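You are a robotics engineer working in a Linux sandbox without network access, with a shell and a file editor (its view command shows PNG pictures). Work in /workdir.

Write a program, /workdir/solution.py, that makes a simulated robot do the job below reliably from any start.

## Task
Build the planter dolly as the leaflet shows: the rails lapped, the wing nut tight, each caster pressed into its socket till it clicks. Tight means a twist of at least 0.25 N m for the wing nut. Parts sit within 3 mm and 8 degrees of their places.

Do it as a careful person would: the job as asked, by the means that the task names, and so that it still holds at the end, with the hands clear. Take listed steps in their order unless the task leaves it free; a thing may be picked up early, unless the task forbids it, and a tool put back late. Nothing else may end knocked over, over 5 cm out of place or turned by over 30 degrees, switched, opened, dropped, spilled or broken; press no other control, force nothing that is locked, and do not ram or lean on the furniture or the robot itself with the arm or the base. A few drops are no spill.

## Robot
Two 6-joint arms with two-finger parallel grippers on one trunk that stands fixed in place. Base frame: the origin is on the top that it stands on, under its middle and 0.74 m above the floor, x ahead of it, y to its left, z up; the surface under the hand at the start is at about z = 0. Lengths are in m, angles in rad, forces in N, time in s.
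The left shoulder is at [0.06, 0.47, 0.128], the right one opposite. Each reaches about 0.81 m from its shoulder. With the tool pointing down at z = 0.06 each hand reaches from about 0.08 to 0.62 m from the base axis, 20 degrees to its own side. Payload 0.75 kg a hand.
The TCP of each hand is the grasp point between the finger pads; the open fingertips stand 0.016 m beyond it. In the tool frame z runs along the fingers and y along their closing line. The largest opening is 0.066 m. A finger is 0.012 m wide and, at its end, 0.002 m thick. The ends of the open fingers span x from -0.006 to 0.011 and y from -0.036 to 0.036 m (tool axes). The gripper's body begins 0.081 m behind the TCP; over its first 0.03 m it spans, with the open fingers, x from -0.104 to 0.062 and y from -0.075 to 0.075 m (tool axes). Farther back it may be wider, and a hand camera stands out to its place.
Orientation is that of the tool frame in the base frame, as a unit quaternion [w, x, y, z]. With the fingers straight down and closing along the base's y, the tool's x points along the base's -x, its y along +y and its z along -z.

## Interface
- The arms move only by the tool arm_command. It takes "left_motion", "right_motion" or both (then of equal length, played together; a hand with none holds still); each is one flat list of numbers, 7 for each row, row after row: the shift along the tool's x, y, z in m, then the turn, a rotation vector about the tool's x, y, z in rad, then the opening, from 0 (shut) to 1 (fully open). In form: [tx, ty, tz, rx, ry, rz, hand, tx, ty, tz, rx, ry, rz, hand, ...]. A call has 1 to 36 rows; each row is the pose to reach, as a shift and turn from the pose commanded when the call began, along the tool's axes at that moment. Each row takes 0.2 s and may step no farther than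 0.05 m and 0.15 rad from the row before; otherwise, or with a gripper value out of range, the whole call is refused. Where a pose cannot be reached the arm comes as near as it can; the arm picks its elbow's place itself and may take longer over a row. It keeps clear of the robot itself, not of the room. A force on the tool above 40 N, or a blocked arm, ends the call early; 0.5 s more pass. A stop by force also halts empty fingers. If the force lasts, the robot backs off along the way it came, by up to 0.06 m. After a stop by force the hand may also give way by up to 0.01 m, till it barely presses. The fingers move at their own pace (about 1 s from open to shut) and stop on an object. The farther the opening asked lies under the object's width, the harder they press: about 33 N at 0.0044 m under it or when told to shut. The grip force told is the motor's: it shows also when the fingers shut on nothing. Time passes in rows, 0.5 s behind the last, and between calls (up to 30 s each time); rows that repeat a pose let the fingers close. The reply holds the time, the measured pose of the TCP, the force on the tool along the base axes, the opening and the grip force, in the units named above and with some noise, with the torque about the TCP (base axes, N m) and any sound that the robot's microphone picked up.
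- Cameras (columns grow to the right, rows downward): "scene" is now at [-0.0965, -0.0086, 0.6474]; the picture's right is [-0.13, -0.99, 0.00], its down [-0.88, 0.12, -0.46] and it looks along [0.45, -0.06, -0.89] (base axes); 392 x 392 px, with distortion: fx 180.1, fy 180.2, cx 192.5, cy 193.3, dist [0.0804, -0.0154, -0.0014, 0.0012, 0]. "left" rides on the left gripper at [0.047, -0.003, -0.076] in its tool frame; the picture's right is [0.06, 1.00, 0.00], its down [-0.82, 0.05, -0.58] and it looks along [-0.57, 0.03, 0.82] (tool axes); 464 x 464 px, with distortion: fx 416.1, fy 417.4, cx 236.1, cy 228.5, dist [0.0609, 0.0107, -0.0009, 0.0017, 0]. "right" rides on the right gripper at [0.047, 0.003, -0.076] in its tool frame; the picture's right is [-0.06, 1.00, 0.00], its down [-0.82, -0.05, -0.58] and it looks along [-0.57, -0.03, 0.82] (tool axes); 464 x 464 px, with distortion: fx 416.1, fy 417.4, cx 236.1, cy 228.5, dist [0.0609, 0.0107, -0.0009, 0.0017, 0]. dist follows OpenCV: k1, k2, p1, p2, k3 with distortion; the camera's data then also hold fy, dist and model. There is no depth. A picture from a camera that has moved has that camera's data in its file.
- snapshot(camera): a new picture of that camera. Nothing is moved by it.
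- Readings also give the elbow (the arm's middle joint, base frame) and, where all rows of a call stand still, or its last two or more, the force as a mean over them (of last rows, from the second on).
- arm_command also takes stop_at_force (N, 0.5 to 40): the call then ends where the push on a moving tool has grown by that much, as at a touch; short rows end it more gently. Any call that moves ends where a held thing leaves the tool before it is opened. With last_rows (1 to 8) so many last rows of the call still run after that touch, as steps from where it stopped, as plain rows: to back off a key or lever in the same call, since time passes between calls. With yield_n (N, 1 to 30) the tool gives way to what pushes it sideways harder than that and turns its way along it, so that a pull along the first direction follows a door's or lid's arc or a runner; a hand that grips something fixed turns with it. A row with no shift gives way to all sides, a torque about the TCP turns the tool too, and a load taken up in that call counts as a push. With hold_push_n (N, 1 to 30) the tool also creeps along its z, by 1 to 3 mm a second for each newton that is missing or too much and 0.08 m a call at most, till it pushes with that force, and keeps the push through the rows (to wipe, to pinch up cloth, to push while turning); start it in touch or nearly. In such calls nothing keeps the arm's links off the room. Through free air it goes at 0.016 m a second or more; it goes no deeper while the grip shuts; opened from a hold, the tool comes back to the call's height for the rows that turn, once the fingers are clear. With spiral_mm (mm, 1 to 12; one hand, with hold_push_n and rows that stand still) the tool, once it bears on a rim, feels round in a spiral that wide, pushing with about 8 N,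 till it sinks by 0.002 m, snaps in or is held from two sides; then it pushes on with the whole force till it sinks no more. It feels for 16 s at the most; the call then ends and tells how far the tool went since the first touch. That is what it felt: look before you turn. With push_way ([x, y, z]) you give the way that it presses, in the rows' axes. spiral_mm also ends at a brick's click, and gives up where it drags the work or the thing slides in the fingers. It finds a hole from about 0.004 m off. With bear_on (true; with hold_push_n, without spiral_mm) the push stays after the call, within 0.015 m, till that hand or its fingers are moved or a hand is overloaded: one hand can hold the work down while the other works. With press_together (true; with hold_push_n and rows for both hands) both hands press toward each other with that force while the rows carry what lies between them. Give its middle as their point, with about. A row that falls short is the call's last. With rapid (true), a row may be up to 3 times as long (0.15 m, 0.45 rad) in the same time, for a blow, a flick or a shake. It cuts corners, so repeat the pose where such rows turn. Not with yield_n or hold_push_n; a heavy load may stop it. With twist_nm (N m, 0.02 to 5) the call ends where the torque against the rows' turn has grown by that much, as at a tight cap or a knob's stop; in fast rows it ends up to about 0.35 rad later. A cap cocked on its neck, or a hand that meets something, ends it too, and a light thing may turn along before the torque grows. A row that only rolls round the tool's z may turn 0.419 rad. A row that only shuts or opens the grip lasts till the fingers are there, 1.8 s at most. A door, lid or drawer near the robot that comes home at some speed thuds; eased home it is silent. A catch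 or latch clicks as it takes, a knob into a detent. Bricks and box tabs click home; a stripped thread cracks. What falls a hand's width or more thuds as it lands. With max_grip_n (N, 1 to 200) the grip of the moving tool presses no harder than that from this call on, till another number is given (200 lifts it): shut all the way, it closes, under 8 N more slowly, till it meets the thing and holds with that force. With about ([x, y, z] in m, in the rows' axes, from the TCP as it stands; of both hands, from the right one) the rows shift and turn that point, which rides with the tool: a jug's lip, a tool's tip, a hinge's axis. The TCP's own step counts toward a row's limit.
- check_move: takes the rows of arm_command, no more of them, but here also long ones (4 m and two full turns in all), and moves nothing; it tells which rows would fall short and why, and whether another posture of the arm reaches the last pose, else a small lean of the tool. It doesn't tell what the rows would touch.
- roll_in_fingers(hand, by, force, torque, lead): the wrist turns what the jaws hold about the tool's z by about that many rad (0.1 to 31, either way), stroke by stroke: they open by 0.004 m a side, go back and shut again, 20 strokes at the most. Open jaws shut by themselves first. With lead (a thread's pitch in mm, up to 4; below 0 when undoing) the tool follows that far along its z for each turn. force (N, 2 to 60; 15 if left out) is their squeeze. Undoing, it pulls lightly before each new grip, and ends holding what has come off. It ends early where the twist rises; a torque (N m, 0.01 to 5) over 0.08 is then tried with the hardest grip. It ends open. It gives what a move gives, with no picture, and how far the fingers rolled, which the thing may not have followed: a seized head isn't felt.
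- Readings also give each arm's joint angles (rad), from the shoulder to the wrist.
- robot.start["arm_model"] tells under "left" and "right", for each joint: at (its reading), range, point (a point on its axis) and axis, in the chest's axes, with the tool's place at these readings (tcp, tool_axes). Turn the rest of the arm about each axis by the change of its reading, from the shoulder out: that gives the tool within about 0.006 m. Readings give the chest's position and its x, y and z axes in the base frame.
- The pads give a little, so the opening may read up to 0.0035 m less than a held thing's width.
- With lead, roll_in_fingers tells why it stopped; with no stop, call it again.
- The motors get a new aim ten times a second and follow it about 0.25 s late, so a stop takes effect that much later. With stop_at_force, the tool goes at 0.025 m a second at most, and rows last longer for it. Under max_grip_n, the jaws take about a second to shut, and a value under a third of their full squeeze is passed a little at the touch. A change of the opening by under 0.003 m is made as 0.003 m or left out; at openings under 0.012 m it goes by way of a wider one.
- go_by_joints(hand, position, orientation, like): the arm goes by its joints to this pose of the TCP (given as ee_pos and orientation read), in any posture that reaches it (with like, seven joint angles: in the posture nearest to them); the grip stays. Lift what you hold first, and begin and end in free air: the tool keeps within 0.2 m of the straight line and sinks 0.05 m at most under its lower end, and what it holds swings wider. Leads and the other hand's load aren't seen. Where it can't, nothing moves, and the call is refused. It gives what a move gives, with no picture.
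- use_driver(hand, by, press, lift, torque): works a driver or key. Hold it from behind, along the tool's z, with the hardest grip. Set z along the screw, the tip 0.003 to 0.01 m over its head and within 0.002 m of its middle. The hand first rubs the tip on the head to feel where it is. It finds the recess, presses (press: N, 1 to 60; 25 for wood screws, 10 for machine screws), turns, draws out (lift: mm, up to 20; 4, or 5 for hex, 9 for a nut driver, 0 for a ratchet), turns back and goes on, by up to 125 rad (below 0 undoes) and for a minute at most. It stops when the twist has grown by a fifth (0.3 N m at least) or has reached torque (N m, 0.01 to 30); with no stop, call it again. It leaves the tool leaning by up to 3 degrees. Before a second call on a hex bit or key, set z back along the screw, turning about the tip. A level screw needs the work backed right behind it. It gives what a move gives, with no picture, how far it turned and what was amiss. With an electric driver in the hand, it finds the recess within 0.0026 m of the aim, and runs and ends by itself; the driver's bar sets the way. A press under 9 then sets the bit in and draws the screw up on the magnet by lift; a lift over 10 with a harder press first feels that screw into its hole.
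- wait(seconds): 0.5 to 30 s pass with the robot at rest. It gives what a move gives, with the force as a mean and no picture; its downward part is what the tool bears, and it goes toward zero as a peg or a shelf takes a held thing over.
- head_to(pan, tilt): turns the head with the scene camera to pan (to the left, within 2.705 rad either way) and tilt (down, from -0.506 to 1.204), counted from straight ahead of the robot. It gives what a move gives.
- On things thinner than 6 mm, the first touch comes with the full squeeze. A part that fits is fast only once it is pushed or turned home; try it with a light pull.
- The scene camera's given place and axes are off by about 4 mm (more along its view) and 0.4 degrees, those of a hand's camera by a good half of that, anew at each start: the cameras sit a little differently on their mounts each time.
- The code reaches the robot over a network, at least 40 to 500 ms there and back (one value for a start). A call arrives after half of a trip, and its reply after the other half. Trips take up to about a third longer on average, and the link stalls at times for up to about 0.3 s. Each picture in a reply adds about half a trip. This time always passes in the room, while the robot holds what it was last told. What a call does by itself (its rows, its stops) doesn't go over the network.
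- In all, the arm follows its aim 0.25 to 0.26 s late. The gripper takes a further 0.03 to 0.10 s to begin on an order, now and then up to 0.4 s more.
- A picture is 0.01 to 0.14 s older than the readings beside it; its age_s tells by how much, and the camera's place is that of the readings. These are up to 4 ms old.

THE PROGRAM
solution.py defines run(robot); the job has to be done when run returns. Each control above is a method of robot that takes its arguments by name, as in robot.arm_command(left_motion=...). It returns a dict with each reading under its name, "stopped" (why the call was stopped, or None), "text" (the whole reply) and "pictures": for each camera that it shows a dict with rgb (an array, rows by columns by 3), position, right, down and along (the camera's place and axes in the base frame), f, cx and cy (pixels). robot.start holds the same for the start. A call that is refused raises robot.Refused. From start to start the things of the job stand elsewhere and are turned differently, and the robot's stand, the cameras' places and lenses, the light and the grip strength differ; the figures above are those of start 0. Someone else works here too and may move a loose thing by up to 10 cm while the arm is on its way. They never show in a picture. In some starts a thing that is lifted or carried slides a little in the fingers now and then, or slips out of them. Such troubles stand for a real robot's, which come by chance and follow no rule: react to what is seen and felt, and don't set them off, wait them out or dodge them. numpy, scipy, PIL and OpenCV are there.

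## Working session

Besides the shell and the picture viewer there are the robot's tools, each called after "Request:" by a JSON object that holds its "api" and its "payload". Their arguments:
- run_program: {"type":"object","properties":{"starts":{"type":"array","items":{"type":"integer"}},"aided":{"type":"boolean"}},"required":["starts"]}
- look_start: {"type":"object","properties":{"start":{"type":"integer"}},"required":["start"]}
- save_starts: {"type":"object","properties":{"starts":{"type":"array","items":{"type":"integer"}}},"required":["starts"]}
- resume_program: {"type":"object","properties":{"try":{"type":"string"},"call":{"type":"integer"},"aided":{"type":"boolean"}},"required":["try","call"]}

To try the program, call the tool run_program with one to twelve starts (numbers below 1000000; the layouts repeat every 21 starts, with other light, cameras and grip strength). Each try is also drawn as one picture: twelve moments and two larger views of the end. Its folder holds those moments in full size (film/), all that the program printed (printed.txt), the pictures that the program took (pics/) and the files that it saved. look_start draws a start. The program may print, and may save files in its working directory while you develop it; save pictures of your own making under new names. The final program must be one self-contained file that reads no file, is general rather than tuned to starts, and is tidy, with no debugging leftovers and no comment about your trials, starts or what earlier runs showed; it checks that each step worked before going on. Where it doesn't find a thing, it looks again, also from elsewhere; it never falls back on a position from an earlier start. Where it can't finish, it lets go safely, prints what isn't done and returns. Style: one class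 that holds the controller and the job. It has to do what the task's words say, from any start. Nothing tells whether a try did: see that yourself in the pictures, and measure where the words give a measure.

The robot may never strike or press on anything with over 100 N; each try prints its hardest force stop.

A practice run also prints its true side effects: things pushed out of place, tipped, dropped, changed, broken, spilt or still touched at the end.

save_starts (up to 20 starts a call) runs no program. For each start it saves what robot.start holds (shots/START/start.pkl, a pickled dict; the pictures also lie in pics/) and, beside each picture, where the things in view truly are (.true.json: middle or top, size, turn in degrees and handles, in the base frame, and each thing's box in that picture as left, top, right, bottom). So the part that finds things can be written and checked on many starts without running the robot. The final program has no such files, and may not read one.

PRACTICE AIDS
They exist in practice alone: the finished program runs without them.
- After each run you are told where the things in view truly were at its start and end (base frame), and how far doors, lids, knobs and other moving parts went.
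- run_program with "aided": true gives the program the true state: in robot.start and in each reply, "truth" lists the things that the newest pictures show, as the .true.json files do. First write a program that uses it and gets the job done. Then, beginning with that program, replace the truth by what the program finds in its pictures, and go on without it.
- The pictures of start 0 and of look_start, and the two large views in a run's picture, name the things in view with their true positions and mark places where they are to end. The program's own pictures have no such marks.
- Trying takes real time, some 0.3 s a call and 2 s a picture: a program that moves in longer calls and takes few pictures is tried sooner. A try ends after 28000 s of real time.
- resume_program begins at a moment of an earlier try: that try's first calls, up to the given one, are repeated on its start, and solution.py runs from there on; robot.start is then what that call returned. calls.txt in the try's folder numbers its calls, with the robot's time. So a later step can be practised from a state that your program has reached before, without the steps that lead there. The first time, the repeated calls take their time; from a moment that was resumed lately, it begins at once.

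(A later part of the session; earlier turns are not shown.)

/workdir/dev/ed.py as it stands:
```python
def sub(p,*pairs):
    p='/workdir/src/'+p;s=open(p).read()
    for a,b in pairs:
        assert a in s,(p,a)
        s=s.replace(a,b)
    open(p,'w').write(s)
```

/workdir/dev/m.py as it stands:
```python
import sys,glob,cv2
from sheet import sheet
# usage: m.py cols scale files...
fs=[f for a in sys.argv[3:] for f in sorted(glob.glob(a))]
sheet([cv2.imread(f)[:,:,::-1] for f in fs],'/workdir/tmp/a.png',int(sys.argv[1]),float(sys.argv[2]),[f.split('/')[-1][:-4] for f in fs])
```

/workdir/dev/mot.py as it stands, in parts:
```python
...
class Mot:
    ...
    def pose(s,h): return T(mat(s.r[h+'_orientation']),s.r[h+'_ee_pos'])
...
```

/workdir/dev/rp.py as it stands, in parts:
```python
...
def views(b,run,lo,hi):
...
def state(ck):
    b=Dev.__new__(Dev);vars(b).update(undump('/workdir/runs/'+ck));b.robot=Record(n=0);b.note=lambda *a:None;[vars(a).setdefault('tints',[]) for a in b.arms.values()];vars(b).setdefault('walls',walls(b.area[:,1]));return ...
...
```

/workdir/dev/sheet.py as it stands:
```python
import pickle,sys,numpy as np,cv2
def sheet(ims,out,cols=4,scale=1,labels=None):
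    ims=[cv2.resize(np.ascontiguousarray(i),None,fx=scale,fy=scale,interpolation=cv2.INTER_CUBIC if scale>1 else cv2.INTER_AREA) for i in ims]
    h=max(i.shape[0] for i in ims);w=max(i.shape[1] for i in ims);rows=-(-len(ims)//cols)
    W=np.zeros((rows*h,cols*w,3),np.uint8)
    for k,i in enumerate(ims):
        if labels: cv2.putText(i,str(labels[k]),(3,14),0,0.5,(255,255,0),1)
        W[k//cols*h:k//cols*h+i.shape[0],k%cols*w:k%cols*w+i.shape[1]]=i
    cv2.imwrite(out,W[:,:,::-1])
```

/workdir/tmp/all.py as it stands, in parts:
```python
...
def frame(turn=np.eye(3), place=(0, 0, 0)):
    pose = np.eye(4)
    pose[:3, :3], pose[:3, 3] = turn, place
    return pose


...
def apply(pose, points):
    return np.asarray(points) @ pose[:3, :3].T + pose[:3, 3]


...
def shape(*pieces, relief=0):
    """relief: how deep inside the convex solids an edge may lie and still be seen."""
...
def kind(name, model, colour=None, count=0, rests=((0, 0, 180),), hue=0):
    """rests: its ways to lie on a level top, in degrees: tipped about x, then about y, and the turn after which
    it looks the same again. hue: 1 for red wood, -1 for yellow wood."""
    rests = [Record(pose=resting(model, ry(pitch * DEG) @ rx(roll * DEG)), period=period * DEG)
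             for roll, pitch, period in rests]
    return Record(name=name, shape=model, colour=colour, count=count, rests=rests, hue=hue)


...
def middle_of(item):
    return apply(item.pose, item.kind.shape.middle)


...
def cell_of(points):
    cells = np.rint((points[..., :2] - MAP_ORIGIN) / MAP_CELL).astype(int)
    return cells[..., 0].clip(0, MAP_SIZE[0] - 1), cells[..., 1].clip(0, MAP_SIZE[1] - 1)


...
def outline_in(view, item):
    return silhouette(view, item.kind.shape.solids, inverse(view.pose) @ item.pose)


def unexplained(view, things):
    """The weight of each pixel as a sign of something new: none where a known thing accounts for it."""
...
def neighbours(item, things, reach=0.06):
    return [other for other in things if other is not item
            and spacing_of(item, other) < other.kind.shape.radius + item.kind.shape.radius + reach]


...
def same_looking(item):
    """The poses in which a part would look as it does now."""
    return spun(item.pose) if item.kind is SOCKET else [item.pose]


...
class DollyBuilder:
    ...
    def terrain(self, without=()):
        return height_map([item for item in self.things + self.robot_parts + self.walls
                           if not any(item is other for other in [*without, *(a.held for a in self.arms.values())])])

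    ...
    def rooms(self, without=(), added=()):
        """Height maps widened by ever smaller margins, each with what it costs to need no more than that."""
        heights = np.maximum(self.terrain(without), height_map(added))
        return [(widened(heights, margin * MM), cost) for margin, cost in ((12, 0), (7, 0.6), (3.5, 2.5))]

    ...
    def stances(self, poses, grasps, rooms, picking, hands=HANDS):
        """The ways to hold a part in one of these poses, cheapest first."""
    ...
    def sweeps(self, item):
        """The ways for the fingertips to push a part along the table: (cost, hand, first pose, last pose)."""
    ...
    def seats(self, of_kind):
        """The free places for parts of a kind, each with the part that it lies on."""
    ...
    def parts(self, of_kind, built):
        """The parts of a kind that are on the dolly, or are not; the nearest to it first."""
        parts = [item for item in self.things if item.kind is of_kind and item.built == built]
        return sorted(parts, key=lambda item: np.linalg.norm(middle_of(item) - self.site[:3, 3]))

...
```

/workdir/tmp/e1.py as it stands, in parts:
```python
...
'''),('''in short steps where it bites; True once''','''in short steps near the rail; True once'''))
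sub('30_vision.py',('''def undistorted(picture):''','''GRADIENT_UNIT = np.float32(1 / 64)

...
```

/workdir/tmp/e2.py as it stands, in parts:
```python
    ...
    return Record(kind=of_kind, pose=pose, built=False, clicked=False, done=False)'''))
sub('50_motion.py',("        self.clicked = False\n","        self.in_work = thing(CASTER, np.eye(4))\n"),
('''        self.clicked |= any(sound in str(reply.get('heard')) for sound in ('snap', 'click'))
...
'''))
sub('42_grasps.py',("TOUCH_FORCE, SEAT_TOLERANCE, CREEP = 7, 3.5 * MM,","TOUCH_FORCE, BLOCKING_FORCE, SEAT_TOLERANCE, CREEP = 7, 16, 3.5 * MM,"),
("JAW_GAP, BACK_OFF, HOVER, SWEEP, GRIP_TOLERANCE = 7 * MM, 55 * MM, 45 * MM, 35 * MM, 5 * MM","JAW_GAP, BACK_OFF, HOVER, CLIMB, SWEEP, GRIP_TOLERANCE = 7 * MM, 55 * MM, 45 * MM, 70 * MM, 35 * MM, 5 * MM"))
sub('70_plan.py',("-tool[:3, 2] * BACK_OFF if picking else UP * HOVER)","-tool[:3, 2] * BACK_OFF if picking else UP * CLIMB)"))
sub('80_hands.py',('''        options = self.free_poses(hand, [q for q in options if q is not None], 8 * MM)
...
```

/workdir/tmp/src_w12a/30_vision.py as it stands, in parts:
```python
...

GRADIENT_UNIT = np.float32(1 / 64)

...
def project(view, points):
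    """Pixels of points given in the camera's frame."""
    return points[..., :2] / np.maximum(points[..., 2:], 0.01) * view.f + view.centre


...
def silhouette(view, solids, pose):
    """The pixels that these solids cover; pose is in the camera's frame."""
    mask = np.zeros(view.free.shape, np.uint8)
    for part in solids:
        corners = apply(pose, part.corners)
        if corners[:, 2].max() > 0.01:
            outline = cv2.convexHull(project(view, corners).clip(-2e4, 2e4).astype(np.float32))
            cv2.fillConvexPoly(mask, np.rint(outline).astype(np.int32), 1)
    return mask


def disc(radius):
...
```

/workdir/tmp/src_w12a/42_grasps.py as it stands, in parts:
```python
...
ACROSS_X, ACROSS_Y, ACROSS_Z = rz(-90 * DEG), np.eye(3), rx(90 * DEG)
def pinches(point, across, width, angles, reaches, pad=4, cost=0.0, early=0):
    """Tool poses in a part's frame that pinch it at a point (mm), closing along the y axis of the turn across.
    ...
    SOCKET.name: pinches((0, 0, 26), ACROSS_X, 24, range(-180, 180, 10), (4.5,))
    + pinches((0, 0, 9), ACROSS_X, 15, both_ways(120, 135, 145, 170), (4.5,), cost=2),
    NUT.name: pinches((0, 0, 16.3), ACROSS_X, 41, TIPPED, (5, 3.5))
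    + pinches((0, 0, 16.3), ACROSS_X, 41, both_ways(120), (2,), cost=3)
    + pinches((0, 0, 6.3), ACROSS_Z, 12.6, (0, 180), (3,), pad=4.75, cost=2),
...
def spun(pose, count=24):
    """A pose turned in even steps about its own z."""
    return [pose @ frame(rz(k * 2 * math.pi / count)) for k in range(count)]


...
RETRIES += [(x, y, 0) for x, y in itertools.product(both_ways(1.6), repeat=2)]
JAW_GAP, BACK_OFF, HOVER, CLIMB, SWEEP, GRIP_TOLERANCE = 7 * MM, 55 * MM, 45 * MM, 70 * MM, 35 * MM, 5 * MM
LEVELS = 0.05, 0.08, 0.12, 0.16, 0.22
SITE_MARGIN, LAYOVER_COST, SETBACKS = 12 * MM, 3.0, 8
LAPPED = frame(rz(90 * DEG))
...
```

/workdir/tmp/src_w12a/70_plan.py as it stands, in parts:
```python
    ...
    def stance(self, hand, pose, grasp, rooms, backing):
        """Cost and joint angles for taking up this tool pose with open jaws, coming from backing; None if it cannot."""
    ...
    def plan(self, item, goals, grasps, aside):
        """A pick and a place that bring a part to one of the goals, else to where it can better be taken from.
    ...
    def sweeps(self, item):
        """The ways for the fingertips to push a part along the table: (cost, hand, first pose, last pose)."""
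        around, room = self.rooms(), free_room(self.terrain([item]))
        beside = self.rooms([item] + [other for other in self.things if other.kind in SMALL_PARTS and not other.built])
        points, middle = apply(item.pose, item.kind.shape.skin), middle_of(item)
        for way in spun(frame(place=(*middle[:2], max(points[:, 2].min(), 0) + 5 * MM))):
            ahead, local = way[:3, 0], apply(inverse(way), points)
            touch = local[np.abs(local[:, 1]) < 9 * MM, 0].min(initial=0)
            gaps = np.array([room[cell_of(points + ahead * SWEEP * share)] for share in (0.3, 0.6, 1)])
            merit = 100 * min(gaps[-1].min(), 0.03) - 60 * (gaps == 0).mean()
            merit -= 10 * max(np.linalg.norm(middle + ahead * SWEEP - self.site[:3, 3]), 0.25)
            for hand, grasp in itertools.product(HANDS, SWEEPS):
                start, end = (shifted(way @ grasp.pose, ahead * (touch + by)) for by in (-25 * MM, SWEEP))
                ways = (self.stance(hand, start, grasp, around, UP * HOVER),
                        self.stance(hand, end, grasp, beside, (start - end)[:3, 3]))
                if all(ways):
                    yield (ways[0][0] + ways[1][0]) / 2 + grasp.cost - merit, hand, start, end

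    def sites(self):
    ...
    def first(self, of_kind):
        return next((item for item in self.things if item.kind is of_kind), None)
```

Request:
{"api": "run_program", "payload": {"starts": [58,59,60,61,63,64,65]}}

```text
start 58: the program ran to its end; ended at 2294 s after 1107 calls; force stops 0; side effects: none; picture: runs/063_start58/film.png
truly, at the start (base frame, m): bolt rail middle [0.475, -0.037, 0.02], turned 118.0 degrees; cross rail middle [0.204, 0.255, 0.013], turned -88.0 degrees; caster socket middle [0.379, 0.343, 0.016], turned 4.0 degrees; caster socket middle [0.346, 0.18, 0.016], turned -49.0 degrees; caster socket middle [0.265, 0.116, 0.016], turned -91.0 degrees; caster socket middle [0.434, 0.208, 0.016], turned 167.0 degrees; wing nut middle [0.116, 0.124, 0.009], turned -42.0 degrees; stem caster middle [0.317, -0.006, 0.013], turned 91.0 degrees; stem caster middle [0.134, -0.091, 0.013], turned -90.0 degrees; stem caster middle [0.216, -0.379, 0.013], turned -172.0 degrees; stem caster middle [0.494, -0.236, 0.013], turned -46.0 degrees; caster block middle [0.32, -0.255, 0.018], turned -90.0 degrees; caster block middle [0.215, -0.215, 0.018], turned -90.0 degrees; socket block middle [0.28, 0.325, 0.013], turned -90.0 degrees; leaflet middle [0.69, -0.048, 0.133], turned -87.0 degrees
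truly, at the end (base frame, m): bolt rail middle [0.291, 0.026, 0.02], turned 23.0 degrees; cross rail middle [0.291, 0.026, 0.013], turned -66.0 degrees; wing nut middle [0.291, 0.026, 0.038], turned -82.0 degrees; stem caster middle [0.402, 0.085, 0.054], turned 114.0 degrees; stem caster middle [0.234, 0.149, 0.054], turned 129.0 degrees; stem caster middle [0.334, -0.095, 0.054], turned -139.0 degrees; stem caster middle [0.17, -0.031, 0.054], turned -127.0 degrees; socket block middle [0.277, 0.325, 0.013], turned -92.0 degrees; caster block middle [0.32, -0.255, 0.018], turned -90.0 degrees; caster block middle [0.215, -0.215, 0.018], turned -90.0 degrees
#527 DROP socket [ 340.27 -123.9   107.87]
Setback: the socket slipped out of the fingers
#657 DROP caster [205.87 136.67 153.6 ]
Setback: the caster slipped out of the fingers
#757 DROP caster [283.48 180.37 125.74]
Setback: the caster slipped out of the fingers
#836 DROP caster [421.12 223.59  78.46]
Setback: the caster slipped out of the fingers
The dolly is built.
#1107 END t=2294 cpu=178

start 59: the program ran to its end; ended at 2778 s after 1384 calls; force stops 0; side effects: none; picture: runs/063_start59/film.png
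truly, at the start (base frame, m): bolt rail middle [0.278, 0.049, 0.02], turned 89.0 degrees; cross rail middle [0.207, 0.289, 0.013], turned -90.0 degrees; caster socket middle [0.138, 0.229, 0.016], turned -11.0 degrees; caster socket middle [0.357, 0.518, 0.016], turned 114.0 degrees; caster socket middle [0.347, 0.01, 0.016], turned -116.0 degrees; caster socket middle [0.413, 0.376, 0.016], turned -19.0 degrees; wing nut middle [0.416, 0.15, 0.009], turned 10.0 degrees; stem caster middle [0.429, -0.115, 0.013], turned -92.0 degrees; stem caster middle [0.135, -0.317, 0.013], turned 72.0 degrees; stem caster middle [0.466, -0.008, 0.013], turned 111.0 degrees; stem caster middle [0.164, -0.039, 0.013], turned -164.0 degrees; caster block middle [0.32, -0.255, 0.018], turned -90.0 degrees; socket block middle [0.28, 0.325, 0.013], turned -90.0 degrees; caster block middle [0.154, -0.216, 0.018], turned -66.0 degrees; leaflet middle [0.659, -0.027, 0.133], turned -100.0 degrees
truly, at the end (base frame, m): bolt rail middle [0.235, 0.038, 0.02], turned 47.0 degrees; cross rail middle [0.235, 0.038, 0.013], turned -42.0 degrees; caster socket middle [0.32, 0.13, 0.023], turned -120.0 degrees; wing nut middle [0.235, 0.038, 0.038], turned -84.0 degrees; stem caster middle [0.145, -0.063, 0.054], turned -116.0 degrees; stem caster middle [0.331, -0.034, 0.054], turned 79.0 degrees; stem caster middle [0.317, 0.14, 0.054], turned 108.0 degrees; stem caster middle [0.135, 0.113, 0.054], turned -132.0 degrees; socket block middle [0.28, 0.325, 0.013], turned -90.0 degrees; caster block middle [0.32, -0.255, 0.018], turned -90.0 degrees; caster block middle [0.154, -0.216, 0.018], turned -66.0 degrees
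#82 DROP caster [ 451.62 -296.62   71.81]
Setback: the caster slipped out of the fingers
#166 DROP bolt rail [269.71  62.49  67.33]
Setback: the bolt rail slipped out of the fingers
Setback: the wing nut slipped out of the fingers
#432 DROP wing nut [291.97  92.45 129.19]
Setback: the wing nut slipped out of the fingers
#809 DROP socket [423.   314.6   90.13]
Setback: the socket slipped out of the fingers
#890 DROP socket [393.39 392.79  89.42]
Setback: the socket slipped out of the fingers
Setback: the caster slipped out of the fingers
The dolly is built.
#1384 END t=2777 cpu=324

start 60: the program ran to its end; ended at 2607 s after 1400 calls; force stops 0; side effects: none; picture: runs/063_start60/film.png
truly, at the start (base frame, m): bolt rail middle [0.375, -0.012, 0.02], turned 45.0 degrees; cross rail middle [0.2, 0.195, 0.013], turned -90.0 degrees; caster socket middle [0.317, 0.368, 0.016], turned -95.0 degrees; caster socket middle [0.128, 0.047, 0.016], turned -87.0 degrees; caster socket middle [0.231, 0.406, 0.016], turned 133.0 degrees; caster socket middle [0.105, 0.259, 0.016], turned 58.0 degrees; wing nut middle [0.11, -0.293, 0.009], turned -25.0 degrees; stem caster middle [0.162, -0.062, 0.013], turned 85.0 degrees; stem caster middle [0.174, -0.173, 0.013], turned -94.0 degrees; stem caster middle [0.475, -0.209, 0.013], turned 123.0 degrees; stem caster middle [0.35, -0.183, 0.013], turned 90.0 degrees; socket block middle [0.28, 0.225, 0.013], turned -90.0 degrees; caster block middle [0.215, -0.315, 0.018], turned -90.0 degrees; caster block middle [0.32, -0.355, 0.018], turned -90.0 degrees; leaflet middle [0.683, -0.114, 0.133], turned -89.0 degrees
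truly, at the end (base frame, m): bolt rail middle [0.298, -0.01, 0.02], turned 53.0 degrees; cross rail middle [0.298, -0.01, 0.013], turned -36.0 degrees; wing nut middle [0.298, -0.01, 0.038], turned 126.0 degrees; stem caster middle [0.204, 0.069, 0.054], turned 41.0 degrees; stem caster middle [0.216, -0.119, 0.054], turned -127.0 degrees; stem caster middle [0.369, 0.099, 0.054], turned 112.0 degrees; stem caster middle [0.4, -0.073, 0.054], turned 85.0 degrees; caster block middle [0.32, -0.355, 0.018], turned -90.0 degrees; caster block middle [0.215, -0.315, 0.018], turned -90.0 degrees; socket block middle [0.28, 0.225, 0.013], turned -90.0 degrees
#167 DROP wing nut [ 142.52 -133.89   92.29]
Setback: the wing nut slipped out of the fingers
#249 DROP wing nut [ 106.74 -151.04   62.91]
Setback: the wing nut slipped out of the fingers
#332 DROP wing nut [ 178.76 -154.06   68.25]
Setback: the wing nut slipped out of the fingers
#416 DROP wing nut [173.01 -65.67  81.06]
Setback: the wing nut slipped out of the fingers
#515 DROP wing nut [237.68  99.69  52.52]
Setback: the wing nut slipped out of the fingers
Setback: the caster slipped out of the fingers
Setback: there was no way to move the caster from where it lay
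The dolly is built.
#1400 END t=2607 cpu=398

start 61: the program ran to its end; ended at 2921 s after 1436 calls; force stops 1, the hardest at 40 N; side effects: none; picture: runs/063_start61/film.png
truly, at the start (base frame, m): bolt rail middle [0.403, -0.095, 0.02], turned 113.0 degrees; cross rail middle [0.115, 0.179, 0.013], turned -42.0 degrees; caster socket middle [0.458, 0.281, 0.016], turned -7.0 degrees; caster socket middle [0.393, 0.209, 0.016], turned 124.0 degrees; caster socket middle [0.275, 0.403, 0.016], turned -80.0 degrees; caster socket middle [0.14, -0.128, 0.016], turned -42.0 degrees; wing nut middle [0.142, -0.197, 0.009], turned -106.0 degrees; stem caster middle [0.255, -0.049, 0.013], turned -126.0 degrees; stem caster middle [0.238, -0.156, 0.013], turned -59.0 degrees; stem caster middle [0.097, -0.311, 0.013], turned 44.0 degrees; stem caster middle [0.327, -0.322, 0.049], turned 68.0 degrees; socket block middle [0.28, 0.225, 0.013], turned -90.0 degrees; caster block middle [0.215, -0.315, 0.018], turned -90.0 degrees; caster block middle [0.328, -0.351, 0.018], turned -111.0 degrees; leaflet middle [0.682, -0.014, 0.133], turned -91.0 degrees
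truly, at the end (base frame, m): bolt rail middle [0.269, 0.019, 0.02], turned 41.0 degrees; cross rail middle [0.27, 0.019, 0.013], turned -49.0 degrees; caster socket middle [0.363, 0.101, 0.023], turned -54.0 degrees; caster socket middle [0.187, 0.114, 0.023], turned -81.0 degrees; caster socket middle [0.175, -0.063, 0.023], turned -40.0 degrees; wing nut middle [0.269, 0.019, 0.038], turned -120.0 degrees; stem caster middle [0.186, 0.124, 0.054], turned 99.0 degrees; stem caster middle [0.355, -0.065, 0.054], turned 71.0 degrees; stem caster middle [0.17, -0.053, 0.054], turned 114.0 degrees; stem caster middle [0.359, 0.111, 0.054], turned 116.0 degrees; caster block middle [0.328, -0.351, 0.018], turned -111.0 degrees; caster block middle [0.215, -0.318, 0.018], turned -90.0 degrees; socket block middle [0.278, 0.225, 0.013], turned -89.0 degrees
Setback: the caster is not where it was
#194 DROP caster [149.63  21.98  71.88]
Setback: the caster slipped out of the fingers
#359 DROP wing nut [221.75 -21.04  78.78]
Setback: the wing nut slipped out of the fingers
#439 DROP wing nut [268.83  18.06 130.77]
Setback: the wing nut slipped out of the fingers
#763 DROP socket [357.9   95.48 106.43]
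Setback: the socket slipped out of the fingers
Setback: there was no way to move the socket from where it lay
Setback: there was no way to move the socket from where it lay
#1169 DROP caster [ 211.49 -170.94  129.2 ]
Setback: the caster slipped out of the fingers
The dolly is built.
#1436 END t=2920 cpu=323

start 63: the program ran to its end; ended at 3112 s after 1550 calls; force stops 0; side effects: none; picture: runs/063_start63/film.png
truly, at the start (base frame, m): bolt rail middle [0.341, -0.106, 0.02], turned 89.0 degrees; cross rail middle [0.108, 0.145, 0.013], turned -89.0 degrees; caster socket middle [0.491, 0.0, 0.016], turned -178.0 degrees; caster socket middle [0.212, 0.246, 0.016], turned 173.0 degrees; caster socket middle [0.377, 0.341, 0.016], turned -5.0 degrees; caster socket middle [0.29, 0.005, 0.016], turned -105.0 degrees; wing nut middle [0.145, -0.063, 0.009], turned 42.0 degrees; stem caster middle [0.445, -0.238, 0.013], turned 138.0 degrees; stem caster middle [0.255, -0.09, 0.013], turned -168.0 degrees; stem caster middle [0.402, -0.243, 0.013], turned -20.0 degrees; stem caster middle [0.401, -0.59, 0.013], turned 159.0 degrees; socket block middle [0.28, 0.125, 0.013], turned -90.0 degrees; caster block middle [0.337, -0.4, 0.018], turned -67.0 degrees; caster block middle [0.215, -0.415, 0.018], turned -90.0 degrees; leaflet middle [0.648, -0.276, 0.133], turned -85.0 degrees
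truly, at the end (base frame, m): bolt rail middle [0.229, -0.1, 0.02], turned 18.0 degrees; cross rail middle [0.228, -0.1, 0.013], turned -71.0 degrees; caster socket middle [0.187, 0.018, 0.023], turned 144.0 degrees; wing nut middle [0.229, -0.1, 0.038], turned -59.0 degrees; stem caster middle [0.349, -0.05, 0.054], turned 78.0 degrees; stem caster middle [0.192, 0.028, 0.054], turned 63.0 degrees; stem caster middle [0.277, -0.21, 0.054], turned 49.0 degrees; stem caster middle [0.11, -0.15, 0.054], turned -88.0 degrees; caster block middle [0.337, -0.4, 0.018], turned -67.0 degrees; caster block middle [0.215, -0.415, 0.018], turned -90.0 degrees
#431 DROP socket [453.   -69.73  81.76]
Setback: the socket slipped out of the fingers
#577 DROP socket [ 159.06 -113.47  158.72]
Setback: the socket slipped out of the fingers
#736 DROP socket [ 138.55 -116.65  138.09]
Setback: the socket slipped out of the fingers
#817 DROP socket [ 154.12 -158.59  100.95]
Setback: the socket slipped out of the fingers
#949 DROP caster [ 408.24 -167.16   70.43]
Setback: the caster slipped out of the fingers
Setback: the caster is not where it was
Setback: the caster is not where it was
Setback: the caster is not where it was
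Setback: the caster is not where it was
The dolly is built.
#1550 END t=3112 cpu=275

start 64: the program ran to its end; ended at 2109 s after 1121 calls; force stops 0; side effects: none; picture: runs/063_start64/film.png
truly, at the start (base frame, m): bolt rail middle [0.344, -0.16, 0.02], turned 4.0 degrees; cross rail middle [0.207, 0.09, 0.013], turned -87.0 degrees; caster socket middle [0.117, 0.043, 0.016], turned -108.0 degrees; caster socket middle [0.415, 0.235, 0.016], turned 32.0 degrees; caster socket middle [0.29, -0.055, 0.016], turned 174.0 degrees; caster socket middle [0.326, -0.222, 0.016], turned -10.0 degrees; wing nut middle [0.094, -0.204, 0.009], turned 131.0 degrees; stem caster middle [0.32, -0.588, 0.013], turned -62.0 degrees; stem caster middle [0.507, -0.375, 0.013], turned -33.0 degrees; stem caster middle [0.301, -0.269, 0.013], turned 83.0 degrees; stem caster middle [0.531, -0.485, 0.013], turned -65.0 degrees; socket block middle [0.28, 0.125, 0.013], turned -90.0 degrees; caster block middle [0.32, -0.455, 0.018], turned -90.0 degrees; caster block middle [0.215, -0.415, 0.018], turned -90.0 degrees; leaflet middle [0.634, -0.063, 0.133], turned -94.0 degrees
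truly, at the end (base frame, m): bolt rail middle [0.312, -0.065, 0.02], turned -122.0 degrees; cross rail middle [0.312, -0.064, 0.013], turned -32.0 degrees; caster socket middle [0.418, -0.131, 0.023], turned -140.0 degrees; caster socket middle [0.314, 0.066, 0.011], turned -164.0 degrees; caster socket middle [0.207, 0.003, 0.023], turned -99.0 degrees; caster socket middle [0.246, -0.17, 0.023], turned 2.0 degrees; wing nut middle [0.312, -0.065, 0.038], turned 43.0 degrees; stem caster middle [0.32, -0.588, 0.013], turned -62.0 degrees; stem caster middle [0.507, -0.375, 0.013], turned -33.0 degrees; stem caster middle [0.301, -0.269, 0.013], turned 83.0 degrees; stem caster middle [0.531, -0.485, 0.013], turned -65.0 degrees; caster block middle [0.32, -0.455, 0.018], turned -90.0 degrees; caster block middle [0.215, -0.415, 0.018], turned -90.0 degrees
#182 DROP wing nut [ 124.29 -190.52  128.04]
Setback: the wing nut slipped out of the fingers
#279 DROP wing nut [275.63 -46.82 135.12]
Setback: the wing nut slipped out of the fingers
#724 DROP socket [337.61  52.39 136.67]
Setback: the socket slipped out of the fingers
#822 DROP socket [362.19 180.38  52.63]
Setback: the socket slipped out of the fingers
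#906 DROP socket [363.12 184.91  71.33]
Setback: the socket slipped out of the fingers
Setback: there was no way to move the socket from where it lay
Setback: there was no way to move the socket from where it lay
Setback: there was no way to move the socket from where it lay
Not fitted: 1 x socket, 4 x caster
#1121 END t=2109 cpu=247

start 65: the program ran to its end; ended at 2479 s after 1193 calls; force stops 0; side effects: none; picture: runs/063_start65/film.png
truly, at the start (base frame, m): bolt rail middle [0.416, 0.019, 0.02], turned 23.0 degrees; cross rail middle [0.401, 0.486, 0.013], turned -75.0 degrees; caster socket middle [0.197, 0.238, 0.016], turned -117.0 degrees; caster socket middle [0.157, 0.363, 0.016], turned -11.0 degrees; caster socket middle [0.283, 0.237, 0.016], turned 76.0 degrees; caster socket middle [0.089, 0.189, 0.016], turned 137.0 degrees; wing nut middle [0.313, 0.156, 0.009], turned 125.0 degrees; stem caster middle [0.153, 0.092, 0.013], turned -79.0 degrees; stem caster middle [0.43, -0.297, 0.013], turned -39.0 degrees; stem caster middle [0.244, -0.283, 0.013], turned 112.0 degrees; stem caster middle [0.102, -0.066, 0.013], turned 37.0 degrees; caster block middle [0.32, -0.155, 0.018], turned -90.0 degrees; caster block middle [0.215, -0.115, 0.018], turned -90.0 degrees; socket block middle [0.28, 0.425, 0.013], turned -90.0 degrees; leaflet middle [0.691, 0.077, 0.133], turned -93.0 degrees
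truly, at the end (base frame, m): bolt rail middle [0.291, 0.072, 0.02], turned 28.0 degrees; cross rail middle [0.291, 0.071, 0.013], turned -62.0 degrees; caster socket middle [0.233, 0.181, 0.023], turned 75.0 degrees; stem caster middle [0.187, 0.006, 0.054], turned -47.0 degrees; stem caster middle [0.225, 0.189, 0.054], turned 134.0 degrees; stem caster middle [0.341, -0.044, 0.054], turned -150.0 degrees; stem caster middle [0.396, 0.139, 0.054], turned 119.0 degrees; socket block middle [0.28, 0.425, 0.013], turned -90.0 degrees
Setback: the bolt rail is not where it was
#160 DROP bolt rail [372.53  71.31  65.94]
Setback: the bolt rail slipped out of the fingers
#243 DROP bolt rail [323.85  74.58  68.63]
Setback: the bolt rail slipped out of the fingers
#390 DROP wing nut [336.25 169.82  65.72]
Setback: the wing nut slipped out of the fingers
#489 DROP wing nut [296.54 244.66  94.33]
Setback: the wing nut slipped out of the fingers
#887 DROP caster [139.65 193.27  73.5 ]
Setback: the caster slipped out of the fingers
The dolly is built.
#1193 END t=2479 cpu=292
```

```bash
cd /workdir; python3 - <<'E'
import re
def show(run,lo,hi=99999,skip=('feed','settle','stroke','CK')):
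    print('==',run)
    for l in open(f'runs/{run}/detail.txt'):
        n=int(l.split()[0][1:])
        if lo<=n<=hi and l.split()[1] not in skip:
            if l.split()[1]=='survey':
                L=eval(l.split('survey',1)[1]);print('#%d survey'%n,[x for x in L if x[0] in('soc','cas') ][-7:])
            else: print(l.rstrip()[:170])
show('063_start64',895)
show('063_start63',940,1400)
E
grep -n -B12 "stopped" runs/063_start61/replies.txt | grep -i "^[0-9]*.#\|force\b.*N\|stopped" | grep -v twist | cut -c1-220 | head -30
```

```text
== 063_start64
#898 sighted socket score 0.65/0.58 0.990 [[-0.1  0.2 -0.2] mm [ 0.  0. -0.] deg]
#905 shut left [[ 0.   0.2 -0.7] mm [ 0.2 -0.1 -0. ] deg] 22.800
#906 DROP socket [363.12 184.91  71.33]
#976 survey [('soc', [282, 127, 13]), ('cas', [217, -414, 18]), ('soc', [316, 112, 12]), ('cas', [322, -587, 14]), ('cas', [534, -484, 13]), ('cas', [509, -374, 13]), ('cas', [303, -268, 14])]
#1051 survey [('cas', [322, -454, 18]), ('soc', [282, 126, 13]), ('soc', [316, 67, 12]), ('cas', [322, -588, 14]), ('cas', [509, -374, 13]), ('cas', [533, -484, 13]), ('cas', [303, -268, 13])]
#1119 survey [('cas', [217, -414, 18]), ('soc', [282, 127, 13]), ('soc', [316, 67, 12]), ('cas', [533, -484, 14]), ('cas', [322, -587, 14]), ('cas', [303, -268, 14]), ('cas', [509, -374, 13])]
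#1121 END t=2109 cpu=247
== 063_start63
#941 sighted caster score 0.42/0.39 0.997 [[ 0.2  0.5 -0.2] mm [0. 0. 0.] deg]
#948 shut right [[-0.1 -0.1  0. ] mm [0.5 0.2 0.1] deg] 44.400
#949 DROP caster [ 408.24 -167.16   70.43]
#1022 survey [('cas', [329, -403, 18]), ('cas', [207, -418, 18]), ('soc', [275, 122, 13]), ('cas', [353, -185, 14]), ('cas', [400, 150, 13]), ('cas', [393, -594, 14]), ('cas', [439, -242, 14])]
#1025 sighted caster score 0.50/0.44 0.000 [[ 0.9  0.9 -0.1] mm [-0.   0.  -1.2] deg]
#1095 survey [('cas', [329, -404, 18]), ('soc', [275, 122, 13]), ('cas', [207, -418, 18]), ('cas', [400, 150, 13]), ('cas', [353, -184, 14]), ('cas', [392, -594, 14]), ('cas', [439, -242, 13])]
#1098 sighted caster score 0.49/0.44 0.000 [[ 0.9  0.4 -0.1] mm [-0.   0.  -0.9] deg]
#1168 survey [('cas', [207, -418, 19]), ('soc', [276, 122, 13]), ('cas', [329, -404, 19]), ('cas', [393, -594, 15]), ('cas', [439, -241, 13]), ('cas', [400, 150, 13]), ('cas', [353, -184, 14])]
#1171 sighted caster score 0.50/0.45 0.000 [[0.9 0.3 0. ] mm [-0.   0.  -1.3] deg]
#1241 survey [('cas', [329, -403, 19]), ('cas', [207, -418, 18]), ('soc', [276, 122, 13]), ('cas', [439, -241, 14]), ('cas', [393, -594, 14]), ('cas', [353, -185, 13]), ('cas', [399, 150, 13])]
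#1244 sighted caster score 0.49/0.44 0.000 [[0.5 1.2 0.5] mm [-0.   0.  -1.4] deg]
#1316 survey [('cas', [329, -403, 18]), ('cas', [207, -418, 18]), ('soc', [276, 122, 13]), ('cas', [353, -184, 13]), ('cas', [439, -241, 14]), ('cas', [400, 150, 14]), ('cas', [393, -594, 14])]
#1319 sighted caster score 0.47/0.41 0.993 [[0.8 0.1 0.7] mm [-0.   0.  -0.2] deg]
#1324 shut right [[-0.1 -0.4 -0.2] mm [-0.1 -0.1  0.2] deg] 44.800
#1327 held caster score 0.50/0.47 [[ 0.1 -0.1 -0.6] mm [-0.7 -0.5 -0.6] deg]
#1331 down right [[ 1.   0.9 -0.9] mm [-0.3  0.1  0.2] deg]
#1336 sighted caster score 0.50/0.43 0.978 [[ 1.  -0.4 -0.4] mm [ 0.   0.  -0.7] deg]
#1342 shut right [[ 0.3 -0.6  0.1] mm [-0.2  0.3  0.1] deg] 44.800
#1345 held caster score 0.47/0.45 [[-0.3 -0.1  1.5] mm [-1.9 -0.6 -1. ] deg]
#1345 sighted socket score 0.53/0.50 0.986 [[0.7 0.8 0.1] mm [0. 0. 0.] deg]
#1361 insert caster 0 0 22.782 0.148
#1366 sighted caster score 0.43/0.37 0.992 [[0.7 0.9 1.8] mm [-0.4  0.2  0.5] deg]
#1377 press 10 [-1.51 -1.27  1.53] [ 1.3  1.5 15.3] False False
#1378 press 13 [-1.61 -1.4   1.42] [ 1.   0.9 17.8] False False
#1379 press 16 [-1.94 -1.19  0.54] [ 6.3  5.8 24.9] True False
#1383 sighted caster score 0.48/0.38 0.997 [[ 0.2 -0.5 -0.1] mm [-0.  -0.  -0.1] deg]
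#1390 shut right [[-1.  -0.1 -0.4] mm [ 0.2  0.1 -0.3] deg] 44.800
#1393 held caster score 0.41/0.38 [[ 0.7 -0.1 -0.1] mm [0.2 1.2 0.5] deg]
#1395 down right [[-0.8  0.7  0.3] mm [-0.1  0.2 -0. ] deg]
#1400 sighted caster score 0.50/0.44 0.952 [[ 1.4 -1.2 -0.6] mm [ 0.   0.  -0.3] deg]
24801:stopped in row 2 (left hand): the force on the tool passed its limit at 40 N (the readings are from after the stop); the commanded pose is now the measured one
```

```bash
cd /workdir/dev; cat > k6.py <<'E'
from rp import *
run='063_start63'
b=state(run+'/ck1022.pkl')
print('usual',np.median(b.arms['right'].tints[:30],axis=0),np.median(b.arms['left'].tints[:30],axis=0))
ims=[]
for n in (1025,1319):
    v=views(b,run,n-1,n+1)[0];print(v.hand,v.n,b.arms[v.hand].tints[-1])
    c=np.zeros_like(v.rgb);c[v.colours[TABLE]]=(0,0,255);c[v.colours[GREY]]=(0,255,0);c[v.colours[WOOD]]=(255,200,0);c[~v.free]//=3
    ims+=[cv2.resize(cv2.imread(f'/workdir/runs/{run}/v{n}_sighted.jpg')[:,:,::-1],(464,464)),c]
sheet(ims,'/workdir/tmp/a.png',2,1)
E
python3 k6.py; cd ..; sed -n 24700,24803p runs/063_start61/replies.txt | grep "^#\|left_ee\|left_cont\|stopp\|heard" | cut -c1-200
```

```text
usual [-0.29 -0.16] [-0.31 -0.16]
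right 1025 (np.float32(-0.30112362), np.float32(-0.16946507))
right 1319 (np.float32(-0.29765582), np.float32(-0.1664927))
#1359 arm_command [2] {}
left_ee_pos: [0.3548, 0.1063, 0.112]
left_contact_force: [0.1, -1.1, 23.6]
#1360 arm_command [2] {}
left_ee_pos: [0.3545, 0.1068, 0.1119]
left_contact_force: [-1.9, 1.8, 24.3]
#1361 arm_command [2] {}
left_ee_pos: [0.3542, 0.1072, 0.112]
left_contact_force: [-1.8, 1.6, 26.2]
#1362 arm_command [2] {}
left_ee_pos: [0.3544, 0.1071, 0.1124]
left_contact_force: [-1.0, 0.3, 4.9]
heard: snap
stopped in row 2 (left hand): the force on the tool passed its limit at 40 N (the readings are from after the stop); the commanded pose is now the measured one
#1363 arm_command [3] {}
```

View /workdir/tmp/a.png

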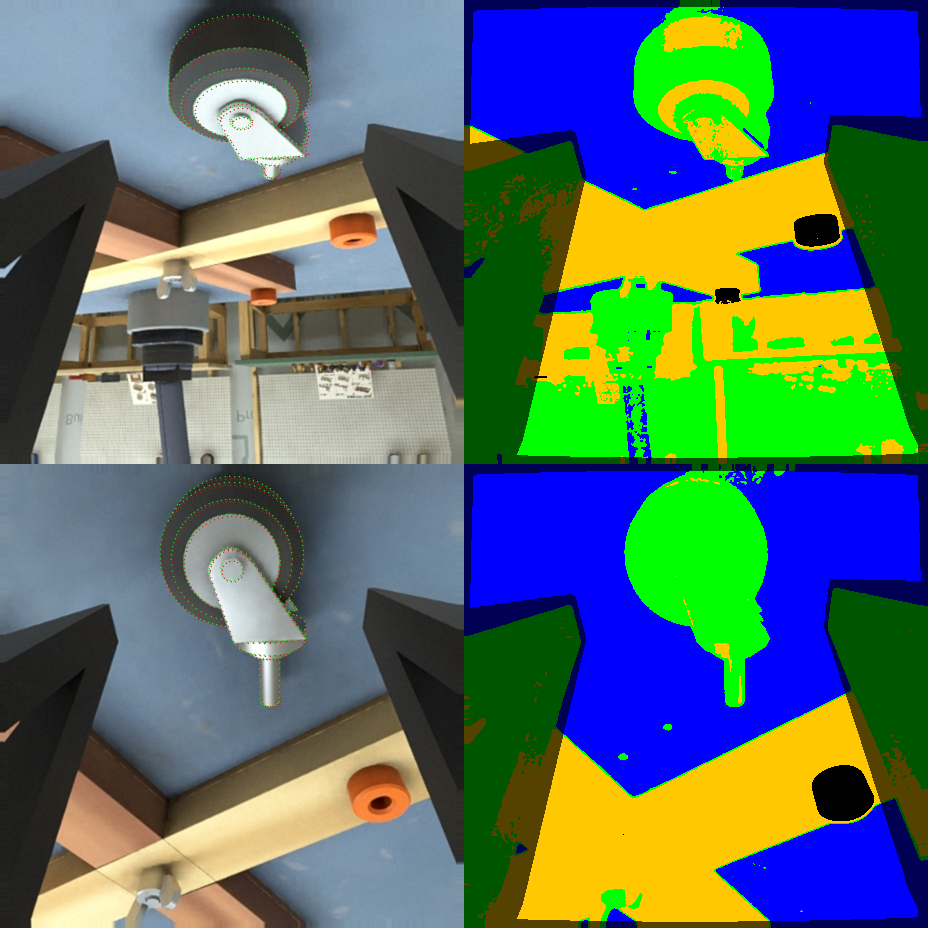

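```bash
cd /workdir/dev; cat > k7.py <<'E'
from rp import *
run='063_start63'
b=state(run+'/ck1022.pkl')
v=views(b,run,1024,1026)[0]
it=min([i for i in b.things if i.kind is CASTER],key=lambda i:np.linalg.norm(middle_of(i)[:2]-[.353,-.185]))
for o in neighbours(it,b.things,.15): print(o.kind.name,outline_in(v,o).mean())
run='063_start64'
for ck in (976,1051):
    b=state(run+f'/ck{ck}.pkl');b.mishaps=Counter()
    it=b.parts(SOCKET,False)[0];print(middle_of(it)*1000,it.pose[:3,2])
    print('picks',len(b.stances(same_looking(it),GRASPS['socket'],b.rooms([it]),True)))
    S=sorted(b.sweeps(it),key=lambda s:s[0]);print(len(S),[(round(s[0],1),s[1],((s[3]-s[2])[:2,3]*1000).round()) for s in S[:5]])
    H=b.terrain();im=np.uint8(np.clip(H*5000,0,255))[150:350,380:580]
    cv2.imwrite(f'/workdir/tmp/h{ck}.png',cv2.resize(im[::-1,::-1],None,fx=3,fy=3,interpolation=0))
E
python3 k7.py; cd ..; python3 dev/m.py 2 1 tmp/h976.png tmp/h1051.png
```

```text
cross rail 0.11058728448275862
bolt rail 0.0980603448275862
socket 0.007696380796670631
wing nut 0.005313614744351962
socket 0.010929139417360286
leaflet 1.0
caster block 0.0
caster 0.0
[315.59 112.45  11.67] [ 0.03 -1.   -0.  ]
picks 0
8 [(np.float64(9.9), 'left', array([  0., -60.])), (np.float64(10.1), 'left', array([  0., -60.])), (np.float64(10.3), 'left', array([ 0., 60.])), (np.float64(11.3), 'left', array([  0., -60.])), (np.float64(11.4), 'left', array([  0., -60.]))]
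[315.83  66.89  11.57] [ 0.28 -0.96 -0.  ]
picks 0
0 []
```

View /workdir/tmp/a.png

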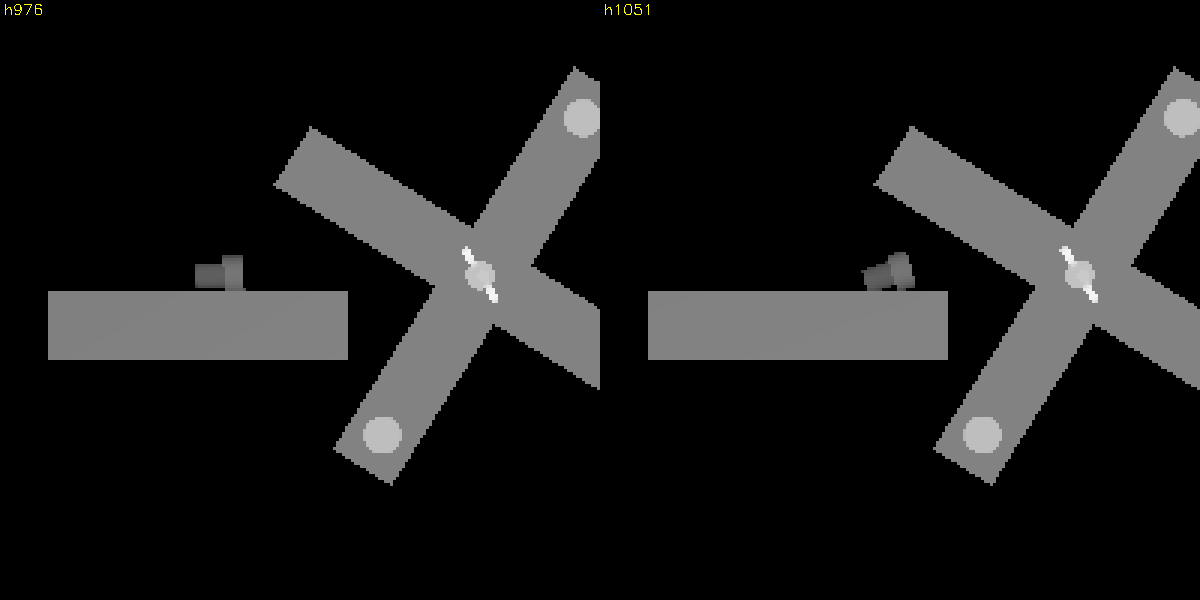

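```bash
cd /workdir/dev; python3 - <<'E'
from ed import sub
sub('30_vision.py',
('''        corners = apply(pose, part.corners)
        if corners[:, 2].max() > 0.01:
            outline = cv2.convexHull(project(view, corners).clip(-2e4, 2e4).astype(np.float32))
''','''        corners = apply(pose, part.corners)
        before, behind = corners[corners[:, 2] > NEAREST], corners[corners[:, 2] <= NEAREST, None]
        if len(before):
            cuts = before + (behind - before) * (before[:, 2:] - NEAREST) / (before - behind)[..., 2:]
            corners = np.r_[before, cuts.reshape(-1, 3)]
            outline = cv2.convexHull(project(view, corners).clip(-3e4, 3e4).astype(np.float32))
'''),
("GRADIENT_UNIT = np.float32(1 / 64)","GRADIENT_UNIT, NEAREST = np.float32(1 / 64), 0.01"),
("np.maximum(points[..., 2:], 0.01)","np.maximum(points[..., 2:], NEAREST)"))
sub('42_grasps.py',
('''(4.5,), cost=2),
    NUT''','''(4.5,), cost=2)
    + pinches((0, 0, 15.5), ACROSS_Z, 31, (180,), (5, 3), pad=4.75, cost=3),
    NUT'''))
sub('70_plan.py',
('''        points, middle = apply(item.pose, item.kind.shape.skin), middle_of(item)
        for way in spun(frame(place=(*middle[:2], max(points[:, 2].min(), 0) + 5 * MM))):
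''','''        crowding = cv2.GaussianBlur(np.float32(room == 0), (0, 0), 30 * MM / MAP_CELL)
        points, middle = apply(item.pose, item.kind.shape.skin), middle_of(item)
        ways = spun(frame(place=(*middle[:2], max(points[:, 2].min(), 0) + 5 * MM)))
        for way, (run_up, length) in itertools.product(ways, SWEEP_LENGTHS):
'''),
("ahead * SWEEP * share","ahead * length * share"),
('''            merit -= 10 * max(np.linalg.norm(middle + ahead * SWEEP - self.site[:3, 3]), 0.25)
''','''            merit += 60 * run_up - 20 * crowding[cell_of(middle + ahead * length)]
            merit -= 10 * max(np.linalg.norm(middle + ahead * length - self.site[:3, 3]), 0.25)
'''),
("for by in (-25 * MM, SWEEP))","for by in (-run_up, length))"),
('''                ways = (self.stance(hand, start, grasp, around, UP * HOVER),
                        self.stance(hand, end, grasp, beside, (start - end)[:3, 3]))
                if all(ways):
                    yield (ways[0][0] + ways[1][0]) / 2 + grasp.cost - merit, hand, start, end
''','''                first = self.stance(hand, start, grasp, around, UP * HOVER)
                last = first and self.stance(hand, end, grasp, beside, (start - end)[:3, 3])
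                if last:
                    yield (first[0] + last[0]) / 2 + grasp.cost - merit, hand, start, end
'''))
sub('50_motion.py',
("JAW_GAP, BACK_OFF, HOVER, CLIMB, SWEEP, GRIP_TOLERANCE = 7 * MM, 55 * MM, 45 * MM, 70 * MM, 35 * MM, 5 * MM",
 "JAW_GAP, BACK_OFF, HOVER, CLIMB, GRIP_TOLERANCE = 7 * MM, 55 * MM, 45 * MM, 70 * MM, 5 * MM\nSWEEP_LENGTHS = np.array([(25, 35), (25, 55), (15, 35), (15, 20)]) * MM"),
("SETBACKS = 12 * MM, 3.0, 8","SETBACKS = 12 * MM, 3.0, 12"))
E
cat > k8.py <<'E'
from rp import *
run='063_start64'
for ck in (976,1051):
    b=state(run+f'/ck{ck}.pkl');b.mishaps=Counter()
    it=b.parts(SOCKET,False)[0]
    t=time.time();p=b.plan(it,[p for _,p in b.seats(SOCKET)],None,False)
    print(p and [(w.hand,round(w.cost,1),w.grasp.width,(w.pose@w.grasp.pose)[:3,2],w.pose[:3,3]) for w in p[:2]],time.time()-t)
    t=time.time();S=sorted(b.sweeps(it),key=lambda s:s[0]);print(len(S),[(round(s[0],1),s[1],((s[3]-s[2])[:2,3]*1000).round()) for s in S[:5]],time.time()-t)
for run,ck,k in (('062_start52',1297,CASTER),('062_start52',1373,CASTER),('059_start52',368,NUT),('059_start52',444,NUT)):
    b=state(run+f'/ck{ck}.pkl');b.mishaps=Counter();it=b.parts(k,False)[0]
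    S=sorted(b.sweeps(it),key=lambda s:s[0]);print(run,middle_of(it)*1000,len(S),[(round(s[0],1),s[1],((s[3]-s[2])[:2,3]*1000).round()) for s in S[:3]])
run='063_start63'
b=state(run+'/ck1022.pkl');ims=[]
for n in (1025,1319,960,1000):
    v=views(b,run,n-2,n+2)[0]
    im=v.rgb.copy();im[~v.free]=im[~v.free]//2+np.uint8([100,0,0]);w=unexplained(v,b.things+b.robot_parts);im[v.free&(w<=0)]=im[v.free&(w<=0)]//2+np.uint8([0,100,0]);ims.append(im)
sheet(ims,'/workdir/tmp/a.png',2,1)
E
python3 k8.py
```

```text
[('left', np.float64(6.6), 0.031, array([-0.71, -0.02, -0.71]), array([0.32, 0.13, 0.01])), ('left', np.float64(1.6), 0.031, array([ 0.,  0., -1.]), array([0.39, 0.2 , 0.01]))] 4.988991975784302Traceback (most recent call last):
  File "<stdin>", line 43, in <module>
  File "/workdir/dev/ed.py", line 4, in sub
    assert a in s,(p,a)
           ^^^^^^
AssertionError: ('/workdir/src/50_motion.py', 'JAW_GAP, BACK_OFF, HOVER, CLIMB, SWEEP, GRIP_TOLERANCE = 7 * MM, 55 * MM, 45 * MM, 70 * MM, 35 * MM, 5 * MM')
Traceback (most recent call last):
  File "/workdir/dev/k8.py", line 8, in <module>
    t=time.time();S=sorted(b.sweeps(it),key=lambda s:s[0]);print(len(S),[(round(s[0],1),s[1],((s[3]-s[2])[:2,3]*1000).round()) for s in S[:5]],time.time()-t)
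                    ~~~~~~^^^^^^^^^^^^^^^^^^^^^^^^^^^^^^^^
  File "/workdir/tmp/all.py", line 1594, in sweeps
    for way, (run_up, length) in itertools.product(ways, SWEEP_LENGTHS):
                                                         ^^^^^^^^^^^^^
NameError: name 'SWEEP_LENGTHS' is not defined
```

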